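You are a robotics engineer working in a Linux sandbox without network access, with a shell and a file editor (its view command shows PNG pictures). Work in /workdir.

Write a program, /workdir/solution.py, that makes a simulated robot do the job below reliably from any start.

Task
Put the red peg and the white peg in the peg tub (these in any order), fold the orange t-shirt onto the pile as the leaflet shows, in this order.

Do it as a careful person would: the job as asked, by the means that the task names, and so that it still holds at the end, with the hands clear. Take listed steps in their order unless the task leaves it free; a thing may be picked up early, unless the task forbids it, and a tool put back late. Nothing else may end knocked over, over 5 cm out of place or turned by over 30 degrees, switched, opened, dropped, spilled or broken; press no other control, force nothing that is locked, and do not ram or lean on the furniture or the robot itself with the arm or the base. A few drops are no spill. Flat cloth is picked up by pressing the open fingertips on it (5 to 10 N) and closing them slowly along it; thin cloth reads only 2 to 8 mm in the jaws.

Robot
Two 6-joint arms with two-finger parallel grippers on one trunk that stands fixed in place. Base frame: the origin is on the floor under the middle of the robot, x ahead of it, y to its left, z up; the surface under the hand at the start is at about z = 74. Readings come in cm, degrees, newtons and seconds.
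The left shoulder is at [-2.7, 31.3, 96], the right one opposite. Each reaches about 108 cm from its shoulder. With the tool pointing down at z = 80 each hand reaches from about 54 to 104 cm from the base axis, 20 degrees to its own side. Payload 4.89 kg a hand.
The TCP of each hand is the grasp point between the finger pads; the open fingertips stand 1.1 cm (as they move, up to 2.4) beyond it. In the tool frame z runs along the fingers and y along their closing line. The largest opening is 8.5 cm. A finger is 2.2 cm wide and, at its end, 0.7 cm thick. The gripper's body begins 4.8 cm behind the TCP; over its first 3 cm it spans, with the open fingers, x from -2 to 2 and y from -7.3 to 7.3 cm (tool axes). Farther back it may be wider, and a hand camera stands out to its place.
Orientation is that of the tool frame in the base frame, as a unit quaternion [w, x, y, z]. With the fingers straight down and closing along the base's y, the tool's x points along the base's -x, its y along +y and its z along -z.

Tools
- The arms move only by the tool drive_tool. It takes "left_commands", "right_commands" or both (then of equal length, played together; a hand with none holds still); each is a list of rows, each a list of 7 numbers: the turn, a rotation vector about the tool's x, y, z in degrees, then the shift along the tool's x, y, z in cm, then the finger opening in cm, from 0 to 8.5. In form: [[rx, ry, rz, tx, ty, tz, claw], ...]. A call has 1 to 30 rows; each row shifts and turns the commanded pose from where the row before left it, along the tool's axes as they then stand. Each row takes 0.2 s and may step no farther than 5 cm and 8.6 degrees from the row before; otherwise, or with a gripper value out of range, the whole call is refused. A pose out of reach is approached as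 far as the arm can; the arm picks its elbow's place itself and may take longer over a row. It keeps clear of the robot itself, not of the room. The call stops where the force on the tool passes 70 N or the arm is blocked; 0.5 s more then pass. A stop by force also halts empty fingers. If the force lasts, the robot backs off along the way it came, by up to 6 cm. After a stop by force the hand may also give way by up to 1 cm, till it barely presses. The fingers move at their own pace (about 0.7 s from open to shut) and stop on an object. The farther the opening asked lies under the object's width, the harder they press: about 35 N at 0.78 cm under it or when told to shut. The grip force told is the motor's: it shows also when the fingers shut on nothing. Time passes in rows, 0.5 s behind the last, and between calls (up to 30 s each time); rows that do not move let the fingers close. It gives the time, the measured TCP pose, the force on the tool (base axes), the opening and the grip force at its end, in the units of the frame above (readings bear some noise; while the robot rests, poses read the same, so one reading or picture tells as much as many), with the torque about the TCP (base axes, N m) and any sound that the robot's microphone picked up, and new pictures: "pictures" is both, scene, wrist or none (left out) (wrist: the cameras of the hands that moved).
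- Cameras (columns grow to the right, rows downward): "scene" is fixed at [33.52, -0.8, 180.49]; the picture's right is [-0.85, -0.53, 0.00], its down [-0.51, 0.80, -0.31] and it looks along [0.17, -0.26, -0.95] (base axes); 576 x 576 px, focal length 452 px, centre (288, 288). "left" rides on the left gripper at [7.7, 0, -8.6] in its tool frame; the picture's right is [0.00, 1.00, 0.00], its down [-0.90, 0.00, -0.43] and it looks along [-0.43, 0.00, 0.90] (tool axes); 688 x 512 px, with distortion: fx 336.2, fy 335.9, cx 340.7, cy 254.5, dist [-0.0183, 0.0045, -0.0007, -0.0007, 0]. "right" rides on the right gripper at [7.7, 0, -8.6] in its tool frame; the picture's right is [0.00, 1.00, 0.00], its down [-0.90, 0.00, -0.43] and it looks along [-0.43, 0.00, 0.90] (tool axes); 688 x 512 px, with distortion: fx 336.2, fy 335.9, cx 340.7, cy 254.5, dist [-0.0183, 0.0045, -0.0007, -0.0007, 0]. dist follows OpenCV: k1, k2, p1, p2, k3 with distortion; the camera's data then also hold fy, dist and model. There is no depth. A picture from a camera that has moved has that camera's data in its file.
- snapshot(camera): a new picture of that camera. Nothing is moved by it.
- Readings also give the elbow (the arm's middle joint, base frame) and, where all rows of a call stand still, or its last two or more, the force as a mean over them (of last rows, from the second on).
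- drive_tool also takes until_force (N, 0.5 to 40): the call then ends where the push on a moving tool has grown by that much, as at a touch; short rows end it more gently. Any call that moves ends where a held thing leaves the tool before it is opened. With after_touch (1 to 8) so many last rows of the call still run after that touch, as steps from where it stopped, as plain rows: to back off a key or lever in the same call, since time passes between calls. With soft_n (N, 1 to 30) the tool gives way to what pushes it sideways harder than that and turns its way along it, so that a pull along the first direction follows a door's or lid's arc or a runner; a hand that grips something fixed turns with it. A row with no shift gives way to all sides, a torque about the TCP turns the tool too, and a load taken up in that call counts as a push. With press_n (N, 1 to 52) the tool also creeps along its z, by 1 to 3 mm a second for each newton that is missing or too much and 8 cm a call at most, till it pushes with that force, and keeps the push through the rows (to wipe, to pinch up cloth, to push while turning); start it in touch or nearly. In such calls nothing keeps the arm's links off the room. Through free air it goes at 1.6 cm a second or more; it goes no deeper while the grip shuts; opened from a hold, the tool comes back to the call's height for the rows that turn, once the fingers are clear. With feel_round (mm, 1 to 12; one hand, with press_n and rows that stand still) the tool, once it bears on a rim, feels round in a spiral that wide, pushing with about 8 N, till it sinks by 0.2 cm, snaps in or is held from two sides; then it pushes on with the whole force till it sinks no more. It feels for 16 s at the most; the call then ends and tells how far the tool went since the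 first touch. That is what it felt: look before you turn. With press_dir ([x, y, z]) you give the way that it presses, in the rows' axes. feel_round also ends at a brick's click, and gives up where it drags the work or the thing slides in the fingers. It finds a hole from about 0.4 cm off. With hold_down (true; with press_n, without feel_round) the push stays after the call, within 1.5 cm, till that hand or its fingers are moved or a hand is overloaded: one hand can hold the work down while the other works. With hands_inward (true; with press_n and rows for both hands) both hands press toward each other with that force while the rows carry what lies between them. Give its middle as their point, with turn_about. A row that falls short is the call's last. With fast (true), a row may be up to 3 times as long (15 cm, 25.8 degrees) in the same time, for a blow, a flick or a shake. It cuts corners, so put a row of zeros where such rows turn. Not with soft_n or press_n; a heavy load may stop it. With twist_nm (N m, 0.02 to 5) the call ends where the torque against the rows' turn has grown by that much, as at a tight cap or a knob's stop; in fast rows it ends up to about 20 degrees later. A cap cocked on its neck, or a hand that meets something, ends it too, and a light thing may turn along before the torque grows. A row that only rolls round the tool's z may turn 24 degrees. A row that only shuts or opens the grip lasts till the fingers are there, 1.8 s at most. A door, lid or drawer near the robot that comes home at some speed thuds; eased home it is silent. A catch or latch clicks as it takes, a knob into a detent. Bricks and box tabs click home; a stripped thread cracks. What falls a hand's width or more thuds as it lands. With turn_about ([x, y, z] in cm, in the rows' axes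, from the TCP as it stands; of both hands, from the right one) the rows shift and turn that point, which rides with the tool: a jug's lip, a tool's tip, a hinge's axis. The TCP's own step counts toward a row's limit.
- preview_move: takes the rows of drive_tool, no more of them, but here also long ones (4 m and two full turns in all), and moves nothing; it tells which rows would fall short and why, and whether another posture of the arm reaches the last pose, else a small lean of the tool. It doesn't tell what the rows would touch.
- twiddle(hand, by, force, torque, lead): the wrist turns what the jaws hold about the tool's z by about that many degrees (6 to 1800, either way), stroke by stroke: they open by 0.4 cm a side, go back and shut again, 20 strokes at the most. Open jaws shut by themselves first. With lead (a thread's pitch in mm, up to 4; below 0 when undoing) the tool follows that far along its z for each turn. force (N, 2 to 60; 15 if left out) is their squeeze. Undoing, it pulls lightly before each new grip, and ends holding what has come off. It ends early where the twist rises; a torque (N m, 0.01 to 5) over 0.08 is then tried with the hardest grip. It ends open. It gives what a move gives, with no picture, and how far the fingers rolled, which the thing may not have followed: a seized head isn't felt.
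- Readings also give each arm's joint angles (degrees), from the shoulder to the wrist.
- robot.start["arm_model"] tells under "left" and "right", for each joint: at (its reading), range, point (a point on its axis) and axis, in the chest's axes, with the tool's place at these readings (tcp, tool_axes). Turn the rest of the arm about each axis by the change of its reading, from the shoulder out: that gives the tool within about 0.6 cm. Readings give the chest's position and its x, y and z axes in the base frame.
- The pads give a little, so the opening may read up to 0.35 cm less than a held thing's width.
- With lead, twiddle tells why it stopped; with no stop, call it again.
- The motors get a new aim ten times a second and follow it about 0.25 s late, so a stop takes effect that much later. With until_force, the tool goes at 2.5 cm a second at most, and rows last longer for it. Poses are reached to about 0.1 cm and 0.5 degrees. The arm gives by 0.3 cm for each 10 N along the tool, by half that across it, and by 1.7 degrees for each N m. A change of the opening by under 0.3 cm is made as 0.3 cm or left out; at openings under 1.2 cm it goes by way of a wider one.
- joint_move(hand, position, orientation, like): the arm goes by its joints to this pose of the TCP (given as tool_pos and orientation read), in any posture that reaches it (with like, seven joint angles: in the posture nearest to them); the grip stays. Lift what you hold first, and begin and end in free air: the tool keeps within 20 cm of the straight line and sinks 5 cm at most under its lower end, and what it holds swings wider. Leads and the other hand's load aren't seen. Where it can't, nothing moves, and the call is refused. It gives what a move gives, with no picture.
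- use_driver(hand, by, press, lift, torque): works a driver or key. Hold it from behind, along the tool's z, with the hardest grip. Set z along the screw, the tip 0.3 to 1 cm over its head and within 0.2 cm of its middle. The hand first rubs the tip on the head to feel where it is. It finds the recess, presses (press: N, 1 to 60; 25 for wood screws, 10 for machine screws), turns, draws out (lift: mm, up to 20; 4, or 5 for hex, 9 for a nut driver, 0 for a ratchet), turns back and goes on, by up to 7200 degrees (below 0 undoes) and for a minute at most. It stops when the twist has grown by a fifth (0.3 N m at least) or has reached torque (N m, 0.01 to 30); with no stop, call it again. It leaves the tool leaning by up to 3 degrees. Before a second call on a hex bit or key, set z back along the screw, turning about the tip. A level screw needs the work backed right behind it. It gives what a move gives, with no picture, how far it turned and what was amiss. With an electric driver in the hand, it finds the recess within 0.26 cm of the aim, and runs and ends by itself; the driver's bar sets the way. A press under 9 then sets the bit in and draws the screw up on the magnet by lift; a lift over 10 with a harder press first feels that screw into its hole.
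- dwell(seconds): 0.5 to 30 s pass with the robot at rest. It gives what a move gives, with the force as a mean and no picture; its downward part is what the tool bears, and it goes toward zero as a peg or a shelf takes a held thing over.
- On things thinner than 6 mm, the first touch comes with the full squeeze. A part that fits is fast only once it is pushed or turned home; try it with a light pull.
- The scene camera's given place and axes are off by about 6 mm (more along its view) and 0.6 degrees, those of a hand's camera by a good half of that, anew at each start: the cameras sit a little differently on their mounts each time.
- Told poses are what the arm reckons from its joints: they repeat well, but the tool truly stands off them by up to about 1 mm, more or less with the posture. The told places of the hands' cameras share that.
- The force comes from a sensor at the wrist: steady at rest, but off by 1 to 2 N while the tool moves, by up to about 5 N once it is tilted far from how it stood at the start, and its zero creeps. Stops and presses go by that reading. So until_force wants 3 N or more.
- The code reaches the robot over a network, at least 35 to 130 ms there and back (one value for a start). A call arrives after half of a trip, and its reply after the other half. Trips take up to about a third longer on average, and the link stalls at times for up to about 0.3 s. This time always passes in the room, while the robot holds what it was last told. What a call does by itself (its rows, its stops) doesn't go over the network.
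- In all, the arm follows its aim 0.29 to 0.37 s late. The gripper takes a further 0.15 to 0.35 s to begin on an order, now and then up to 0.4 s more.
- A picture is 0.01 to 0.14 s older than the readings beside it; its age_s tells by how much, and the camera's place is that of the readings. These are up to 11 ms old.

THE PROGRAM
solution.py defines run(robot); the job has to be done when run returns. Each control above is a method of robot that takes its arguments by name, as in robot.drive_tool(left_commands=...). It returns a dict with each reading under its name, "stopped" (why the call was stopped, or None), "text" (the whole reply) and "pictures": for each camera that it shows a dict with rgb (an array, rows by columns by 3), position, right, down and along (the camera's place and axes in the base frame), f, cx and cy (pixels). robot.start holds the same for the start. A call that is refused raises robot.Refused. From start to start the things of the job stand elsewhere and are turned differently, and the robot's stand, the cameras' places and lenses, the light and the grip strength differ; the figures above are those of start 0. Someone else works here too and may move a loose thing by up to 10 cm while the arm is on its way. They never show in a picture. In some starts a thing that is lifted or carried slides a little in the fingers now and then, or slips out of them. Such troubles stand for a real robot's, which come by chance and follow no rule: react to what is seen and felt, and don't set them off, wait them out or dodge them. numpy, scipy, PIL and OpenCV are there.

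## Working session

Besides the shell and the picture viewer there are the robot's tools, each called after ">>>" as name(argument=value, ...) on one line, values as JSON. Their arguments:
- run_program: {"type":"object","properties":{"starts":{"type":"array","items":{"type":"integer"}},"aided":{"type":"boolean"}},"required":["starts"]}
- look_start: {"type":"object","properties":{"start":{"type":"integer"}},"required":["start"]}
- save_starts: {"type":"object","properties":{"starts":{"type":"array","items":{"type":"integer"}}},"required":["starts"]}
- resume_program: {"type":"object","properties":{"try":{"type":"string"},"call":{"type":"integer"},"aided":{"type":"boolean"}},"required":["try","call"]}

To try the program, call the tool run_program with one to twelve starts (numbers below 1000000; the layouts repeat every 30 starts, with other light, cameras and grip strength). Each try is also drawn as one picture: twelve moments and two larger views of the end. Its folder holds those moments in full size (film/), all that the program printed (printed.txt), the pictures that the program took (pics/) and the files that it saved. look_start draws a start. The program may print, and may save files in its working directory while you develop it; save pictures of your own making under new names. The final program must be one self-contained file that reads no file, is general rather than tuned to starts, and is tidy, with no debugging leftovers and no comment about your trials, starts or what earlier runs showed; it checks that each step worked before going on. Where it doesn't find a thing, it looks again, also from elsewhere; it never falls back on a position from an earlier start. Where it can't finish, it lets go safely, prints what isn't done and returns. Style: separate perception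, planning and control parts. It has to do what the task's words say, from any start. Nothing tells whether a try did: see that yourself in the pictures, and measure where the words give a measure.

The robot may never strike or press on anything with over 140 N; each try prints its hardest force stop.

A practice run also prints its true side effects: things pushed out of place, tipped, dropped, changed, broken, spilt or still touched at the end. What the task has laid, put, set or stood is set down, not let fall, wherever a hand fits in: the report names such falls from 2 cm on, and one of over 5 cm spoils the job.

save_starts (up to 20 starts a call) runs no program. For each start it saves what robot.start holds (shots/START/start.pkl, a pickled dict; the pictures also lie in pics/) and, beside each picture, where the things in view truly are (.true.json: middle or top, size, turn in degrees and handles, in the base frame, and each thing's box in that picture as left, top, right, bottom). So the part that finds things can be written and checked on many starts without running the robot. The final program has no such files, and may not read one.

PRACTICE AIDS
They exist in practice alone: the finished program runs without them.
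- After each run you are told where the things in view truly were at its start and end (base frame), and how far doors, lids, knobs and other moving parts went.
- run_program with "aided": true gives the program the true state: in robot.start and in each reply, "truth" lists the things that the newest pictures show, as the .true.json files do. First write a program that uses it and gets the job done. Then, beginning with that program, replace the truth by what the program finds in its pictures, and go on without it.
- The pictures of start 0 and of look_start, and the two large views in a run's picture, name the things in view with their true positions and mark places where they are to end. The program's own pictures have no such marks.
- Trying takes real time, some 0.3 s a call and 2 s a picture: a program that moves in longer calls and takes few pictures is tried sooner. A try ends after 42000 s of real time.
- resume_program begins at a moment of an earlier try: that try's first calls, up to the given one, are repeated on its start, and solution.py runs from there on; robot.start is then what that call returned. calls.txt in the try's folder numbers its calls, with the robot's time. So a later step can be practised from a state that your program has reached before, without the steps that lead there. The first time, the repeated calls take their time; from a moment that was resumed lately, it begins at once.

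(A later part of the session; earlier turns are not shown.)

>>> run_program(starts=[270,271,272,273,274,275,276,277,278,279,280,281], aided=true)

```text
start 270: the program ran to its end; ended at 436 s after 251 calls; force stops 0; side effects: none; picture: runs/017_start270/film.png
truly, at the start (base frame, cm): red peg middle [37.1, -48.9, 79.0], turned -74.0 degrees; peg tub top [67.7, -43.5, 74.4], turned -98.0 degrees; white peg middle [43.8, -51.4, 79.0], turned -94.0 degrees; orange t-shirt middle [37.2, -8.6, 77.2], its own corners (two of the hem, then the upper outer ends) [[45.1, -8.5, 74.1], [37.8, -9.0, 74.1], [32.6, 1.4, 74.1], [42.4, -16.5, 74.1]], the middle of its top edge [28.9, -6.0, 74.5], 20% lying open; folded blue t-shirt middle [40.2, -50.7, 77.1], turned -85.0 degrees; folded blue t-shirt middle [41.4, -49.9, 75.0], turned -87.0 degrees
truly, at the end (base frame, cm): red peg middle [66.0, -40.3, 75.2], turned -98.0 degrees; peg tub top [67.9, -42.5, 74.4], turned -97.0 degrees; white peg middle [69.4, -40.8, 75.2], turned -95.0 degrees; orange t-shirt middle [39.7, -46.9, 78.4], its own corners (two of the hem, then the upper outer ends) [[43.4, -34.6, 75.3], [45.9, -34.1, 75.9], [36.7, -61.8, 79.4], [37.8, -47.1, 79.5]], the middle of its top edge [50.5, -48.1, 78.2], 33% lying open; folded blue t-shirt middle [40.3, -53.8, 77.1], turned -72.0 degrees

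start 271: the program ran to its end; ended at 80 s after 59 calls; force stops 0; side effects: none; picture: runs/017_start271/film.png
truly, at the start (base frame, cm): red peg middle [58.4, -1.0, 79.0], turned -124.0 degrees; peg tub top [81.5, -21.1, 74.4], turned -149.0 degrees; white peg middle [60.7, -7.8, 79.0], turned -144.0 degrees; orange t-shirt middle [88.8, 22.1, 77.2], its own corners (two of the hem, then the upper outer ends) [[95.5, 17.9, 74.1], [89.1, 21.5, 74.1], [90.5, 33.0, 74.1], [88.8, 12.7, 74.1]], the middle of its top edge [83.3, 28.9, 74.5], 21% lying open; peg tub middle [81.5, -21.1, 76.5], turned -149.0 degrees; folded blue t-shirt middle [59.0, -4.5, 77.1], turned -135.0 degrees; folded blue t-shirt middle [60.0, -5.0, 75.0], turned -137.0 degrees
truly, at the end (base frame, cm): red peg middle [80.9, -20.2, 75.2], turned -150.0 degrees; peg tub top [81.5, -21.1, 74.4], turned -149.0 degrees; white peg middle [82.4, -22.8, 75.2], turned -149.0 degrees; orange t-shirt middle [88.8, 22.1, 77.2], its own corners (two of the hem, then the upper outer ends) [[95.5, 17.9, 74.1], [89.1, 21.5, 74.1], [90.5, 33.0, 74.1], [88.8, 12.7, 74.1]], the middle of its top edge [83.3, 28.9, 74.5], 21% lying open

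start 272: the program ran to its end; ended at 370 s after 204 calls; force stops 0; side effects: none; picture: runs/017_start272/film.png
truly, at the start (base frame, cm): red peg middle [70.5, 2.4, 79.0], turned -118.0 degrees; peg tub top [91.7, -17.9, 74.4], turned -156.0 degrees; white peg middle [73.5, -4.1, 79.0], turned -138.0 degrees; orange t-shirt middle [87.7, 21.4, 77.2], its own corners (two of the hem, then the upper outer ends) [[93.6, 16.1, 74.1], [88.0, 20.7, 74.1], [91.3, 31.8, 74.1], [86.1, 12.1, 74.1]], the middle of its top edge [83.5, 29.0, 74.5], 21% lying open; folded blue t-shirt middle [71.5, -1.0, 77.1], turned -129.0 degrees; folded blue t-shirt middle [73.0, -1.3, 75.0], turned -132.0 degrees
truly, at the end (base frame, cm): red peg middle [91.3, -16.1, 75.2], turned -159.0 degrees; peg tub top [91.7, -17.9, 74.4], turned -156.0 degrees; white peg middle [92.6, -19.3, 75.2], turned -155.0 degrees; orange t-shirt middle [71.0, -0.4, 79.8], its own corners (two of the hem, then the upper outer ends) [[79.2, -5.1, 79.3], [76.5, -8.4, 79.6], [63.1, -4.4, 79.3], [71.8, 3.6, 80.1]], the middle of its top edge [78.5, -5.9, 80.0], 25% lying open

start 273: the program ran to its end; ended at 344 s after 188 calls; force stops 0; side effects: none; picture: runs/017_start273/film.png
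truly, at the start (base frame, cm): red peg middle [61.7, -6.3, 79.0], turned -116.0 degrees; peg tub top [84.9, -23.1, 74.4], turned -109.0 degrees; white peg middle [64.9, -12.7, 79.0], turned -136.0 degrees; orange t-shirt middle [93.6, 15.6, 77.2], its own corners (two of the hem, then the upper outer ends) [[99.8, 10.7, 74.1], [93.8, 14.9, 74.1], [96.3, 26.2, 74.1], [92.7, 6.2, 74.1]], the middle of its top edge [88.7, 22.8, 74.5], 21% lying open; folded blue t-shirt middle [62.8, -9.7, 77.1], turned -127.0 degrees; folded blue t-shirt middle [64.3, -9.7, 75.0], turned -130.0 degrees; peg tub middle [84.9, -23.1, 76.5], turned -109.0 degrees
truly, at the end (base frame, cm): red peg middle [83.4, -22.8, 75.2], turned -109.0 degrees; peg tub top [84.9, -23.2, 74.4], turned -109.0 degrees; white peg middle [86.8, -23.5, 75.2], turned -108.0 degrees; orange t-shirt middle [62.5, -8.2, 79.5], its own corners (two of the hem, then the upper outer ends) [[72.8, -13.0, 79.7], [68.5, -19.7, 79.3], [63.7, -6.3, 79.6], [58.1, -9.1, 80.5]], the middle of its top edge [70.5, -12.7, 79.5], 27% lying open

start 274: the program ran to its end; ended at 419 s after 228 calls; force stops 0; side effects: none; picture: runs/017_start274/film.png
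truly, at the start (base frame, cm): red peg middle [43.8, -30.0, 79.0], turned -75.0 degrees; peg tub top [70.0, -30.9, 74.4], turned -98.0 degrees; white peg middle [50.4, -32.7, 79.0], turned -95.0 degrees; orange t-shirt middle [44.2, 0.8, 77.2], its own corners (two of the hem, then the upper outer ends) [[52.1, 1.3, 74.1], [44.9, 0.4, 74.1], [39.2, 10.6, 74.1], [49.8, -6.9, 74.1]], the middle of its top edge [35.8, 3.0, 74.5], 20% lying open; folded blue t-shirt middle [46.9, -31.9, 77.1], turned -86.0 degrees; folded blue t-shirt middle [48.1, -31.2, 75.0], turned -89.0 degrees; peg tub middle [70.0, -30.9, 76.5], turned -98.0 degrees
truly, at the end (base frame, cm): red peg middle [68.8, -30.4, 75.2], turned -95.0 degrees; peg tub top [70.0, -30.9, 74.4], turned -98.0 degrees; white peg middle [72.1, -31.1, 75.2], turned -100.0 degrees; orange t-shirt middle [46.2, -32.6, 79.5], its own corners (two of the hem, then the upper outer ends) [[54.8, -30.0, 79.9], [55.4, -35.2, 79.3], [47.7, -33.4, 78.7], [45.4, -29.7, 79.7]], the middle of its top edge [56.8, -32.2, 78.4], 27% lying open

start 275: the program ran to its end; ended at 352 s after 202 calls; force stops 0; side effects: none; picture: runs/017_start275/film.png
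truly, at the start (base frame, cm): red peg middle [63.1, -22.5, 79.0], turned -74.0 degrees; peg tub top [90.1, -18.5, 74.4], turned -88.0 degrees; white peg middle [69.8, -25.0, 79.0], turned -94.0 degrees; orange t-shirt middle [68.0, 11.7, 77.2], its own corners (two of the hem, then the upper outer ends) [[76.0, 11.5, 74.1], [68.7, 11.3, 74.1], [64.0, 21.9, 74.1], [72.8, 3.6, 74.1]], the middle of its top edge [59.9, 14.7, 74.5], 20% lying open; folded blue t-shirt middle [66.3, -24.2, 77.1], turned -85.0 degrees; folded blue t-shirt middle [67.5, -23.5, 75.0], turned -87.0 degrees; peg tub middle [90.1, -18.5, 76.5], turned -88.0 degrees
truly, at the end (base frame, cm): red peg middle [88.7, -16.4, 75.2], turned -90.0 degrees; peg tub top [90.1, -18.4, 74.4], turned -92.0 degrees; white peg middle [92.3, -16.6, 75.2], turned -95.0 degrees; orange t-shirt middle [61.6, 11.4, 74.8], its own corners (two of the hem, then the upper outer ends) [[52.8, 3.4, 75.1], [47.7, 15.7, 64.0], [63.7, 8.4, 75.7], [68.6, 10.8, 75.3]], the middle of its top edge [65.1, -1.1, 74.2], 34% lying open

start 276: the program ran to its end; ended at 388 s after 212 calls; force stops 0; side effects: none; picture: runs/017_start276/film.png
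truly, at the start (base frame, cm): red peg middle [38.3, -30.2, 79.0], turned -78.0 degrees; peg tub top [67.5, -28.7, 74.4], turned -97.0 degrees; white peg middle [44.8, -33.2, 79.0], turned -98.0 degrees; orange t-shirt middle [41.5, 5.4, 77.2], its own corners (two of the hem, then the upper outer ends) [[49.4, 4.8, 74.1], [42.1, 5.0, 74.1], [37.9, 15.8, 74.1], [45.9, -2.9, 74.1]], the middle of its top edge [33.5, 8.8, 74.5], 20% lying open; folded blue t-shirt middle [41.3, -32.1, 77.1], turned -89.0 degrees; peg tub middle [67.5, -28.7, 76.5], turned -97.0 degrees; folded blue t-shirt middle [42.3, -31.7, 75.0], turned -91.0 degrees; leaflet middle [90.2, 7.8, 87.3], turned -95.0 degrees
truly, at the end (base frame, cm): red peg middle [65.9, -28.5, 75.2], turned -96.0 degrees; peg tub top [67.5, -28.7, 74.4], turned -97.0 degrees; white peg middle [69.3, -28.9, 75.2], turned -98.0 degrees; orange t-shirt middle [39.4, -32.6, 79.4], its own corners (two of the hem, then the upper outer ends) [[47.9, -28.7, 79.7], [49.3, -35.5, 79.1], [40.5, -29.9, 79.5], [39.0, -35.2, 80.5]], the middle of its top edge [50.2, -32.3, 78.3], 27% lying open

start 277: the program ran to its end; ended at 370 s after 208 calls; force stops 0; side effects: none; picture: runs/017_start277/film.png
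truly, at the start (base frame, cm): red peg middle [59.0, -7.6, 79.0], turned -123.0 degrees; peg tub top [74.8, -31.6, 74.4], turned -144.0 degrees; white peg middle [61.4, -14.4, 79.0], turned -143.0 degrees; orange t-shirt middle [85.0, 11.5, 77.2], its own corners (two of the hem, then the upper outer ends) [[92.6, 9.0, 74.1], [85.5, 10.9, 74.1], [84.0, 22.5, 74.1], [87.3, 2.3, 74.1]], the middle of its top edge [78.0, 16.7, 74.5], 20% lying open; folded blue t-shirt middle [59.7, -11.1, 77.1], turned -134.0 degrees; folded blue t-shirt middle [60.7, -11.6, 75.0], turned -137.0 degrees; peg tub middle [74.8, -31.6, 76.5], turned -144.0 degrees
truly, at the end (base frame, cm): red peg middle [74.3, -29.9, 75.2], turned -144.0 degrees; peg tub top [74.8, -31.6, 74.4], turned -144.0 degrees; white peg middle [76.0, -32.8, 75.2], turned -147.0 degrees; orange t-shirt middle [58.5, -8.9, 79.6], its own corners (two of the hem, then the upper outer ends) [[64.6, -15.0, 79.7], [61.3, -20.2, 80.5], [49.5, -10.7, 79.5], [57.6, -9.5, 80.0]], the middle of its top edge [67.0, -13.6, 80.8], 27% lying open

start 278: the program ran to its end; ended at 357 s after 212 calls; force stops 0; side effects: none; picture: runs/017_start278/film.png
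truly, at the start (base frame, cm): red peg middle [58.7, -17.2, 79.0], turned -75.0 degrees; peg tub top [86.9, -18.8, 74.4], turned -75.0 degrees; white peg middle [65.3, -19.9, 79.0], turned -95.0 degrees; orange t-shirt middle [62.6, 14.4, 77.2], its own corners (two of the hem, then the upper outer ends) [[70.3, 16.5, 74.1], [63.3, 14.2, 74.1], [55.7, 23.0, 74.1], [69.6, 8.1, 74.1]], the middle of its top edge [53.9, 14.9, 74.5], 21% lying open; folded blue t-shirt middle [61.8, -19.0, 77.1], turned -86.0 degrees; folded blue t-shirt middle [63.0, -18.3, 75.0], turned -88.0 degrees
truly, at the end (base frame, cm): red peg middle [85.3, -19.1, 75.2], turned -74.0 degrees; peg tub top [86.9, -18.8, 74.4], turned -75.0 degrees; white peg middle [88.7, -18.3, 75.2], turned -77.0 degrees; orange t-shirt middle [61.4, -17.7, 79.6], its own corners (two of the hem, then the upper outer ends) [[71.5, -11.7, 79.4], [71.2, -22.5, 79.1], [61.2, -15.1, 78.9], [61.9, -18.7, 79.5]], the middle of its top edge [71.1, -20.6, 80.3], 25% lying open

start 279: the program ran to its end; ended at 371 s after 203 calls; force stops 0; side effects: none; picture: runs/017_start279/film.png
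truly, at the start (base frame, cm): red peg middle [59.5, -1.1, 79.0], turned -124.0 degrees; peg tub top [75.2, -22.0, 74.4], turned -150.0 degrees; white peg middle [61.8, -7.9, 79.0], turned -144.0 degrees; orange t-shirt middle [89.7, 19.2, 77.2], its own corners (two of the hem, then the upper outer ends) [[97.0, 16.0, 74.1], [90.2, 18.6, 74.1], [89.9, 30.2, 74.1], [91.1, 9.8, 74.1]], the middle of its top edge [83.3, 25.1, 74.5], 20% lying open; peg tub middle [75.2, -22.0, 76.5], turned -150.0 degrees; folded blue t-shirt middle [60.2, -4.6, 77.1], turned -135.0 degrees; folded blue t-shirt middle [61.1, -5.1, 75.0], turned -138.0 degrees
truly, at the end (base frame, cm): red peg middle [74.9, -20.7, 75.2], turned -155.0 degrees; peg tub top [75.2, -22.0, 74.4], turned -150.0 degrees; white peg middle [76.2, -23.1, 75.2], turned -152.0 degrees; orange t-shirt middle [59.5, -3.2, 79.6], its own corners (two of the hem, then the upper outer ends) [[68.0, -7.7, 80.4], [63.6, -13.0, 80.4], [64.4, -1.6, 79.4], [56.9, -6.7, 80.1]], the middle of its top edge [66.2, -10.0, 80.9], 25% lying open

start 280: the program ran to its end; ended at 357 s after 212 calls; force stops 0; side effects: none; picture: runs/017_start280/film.png
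truly, at the start (base frame, cm): red peg middle [71.5, -15.4, 79.0], turned -76.0 degrees; peg tub top [98.2, -13.7, 74.4], turned -115.0 degrees; white peg middle [78.1, -18.2, 79.0], turned -96.0 degrees; orange t-shirt middle [73.8, 21.7, 77.2], its own corners (two of the hem, then the upper outer ends) [[81.8, 21.4, 74.1], [74.5, 21.3, 74.1], [69.8, 31.9, 74.1], [78.6, 13.5, 74.1]], the middle of its top edge [65.7, 24.7, 74.5], 21% lying open; folded blue t-shirt middle [74.6, -17.3, 77.1], turned -87.0 degrees; folded blue t-shirt middle [75.7, -16.7, 75.0], turned -89.0 degrees
truly, at the end (base frame, cm): red peg middle [97.0, -12.5, 75.2], turned -114.0 degrees; peg tub top [98.2, -13.7, 74.4], turned -115.0 degrees; white peg middle [99.8, -14.2, 75.2], turned -113.0 degrees; orange t-shirt middle [73.5, -17.0, 79.7], its own corners (two of the hem, then the upper outer ends) [[80.8, -12.7, 79.7], [82.9, -19.8, 79.8], [74.2, -15.8, 78.6], [70.8, -16.2, 79.3]], the middle of its top edge [82.3, -16.8, 79.1], 27% lying open
truly, parts that move: white pizza box lid flap turns from 90 (shut) to 0 (open) degrees: 0 at the start, 0 to 0 on the way, 0 at the end

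start 281: the program ran to its end; ended at 379 s after 203 calls; force stops 0; side effects: none; picture: runs/017_start281/film.png
truly, at the start (base frame, cm): red peg middle [59.7, -1.1, 79.0], turned -121.0 degrees; peg tub top [79.0, -20.6, 74.4], turned -159.0 degrees; white peg middle [62.4, -7.7, 79.0], turned -141.0 degrees; orange t-shirt middle [83.7, 16.4, 77.2], its own corners (two of the hem, then the upper outer ends) [[88.3, 9.9, 74.1], [83.8, 15.6, 74.1], [89.4, 25.8, 74.1], [80.1, 7.6, 74.1]], the middle of its top edge [81.2, 24.7, 74.5], 21% lying open; folded blue t-shirt middle [60.6, -4.6, 77.1], turned -132.0 degrees; folded blue t-shirt middle [61.8, -5.0, 75.0], turned -135.0 degrees; peg tub middle [79.0, -20.6, 76.5], turned -159.0 degrees
truly, at the end (base frame, cm): red peg middle [78.4, -19.3, 75.2], turned -159.0 degrees; peg tub top [79.0, -20.6, 74.4], turned -159.0 degrees; white peg middle [79.9, -22.2, 75.2], turned -156.0 degrees; orange t-shirt middle [58.9, -3.9, 79.7], its own corners (two of the hem, then the upper outer ends) [[67.4, -5.8, 80.5], [65.1, -12.4, 79.6], [63.7, -4.0, 79.3], [57.6, -3.2, 80.1]], the middle of its top edge [67.6, -9.6, 81.1], 26% lying open
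```

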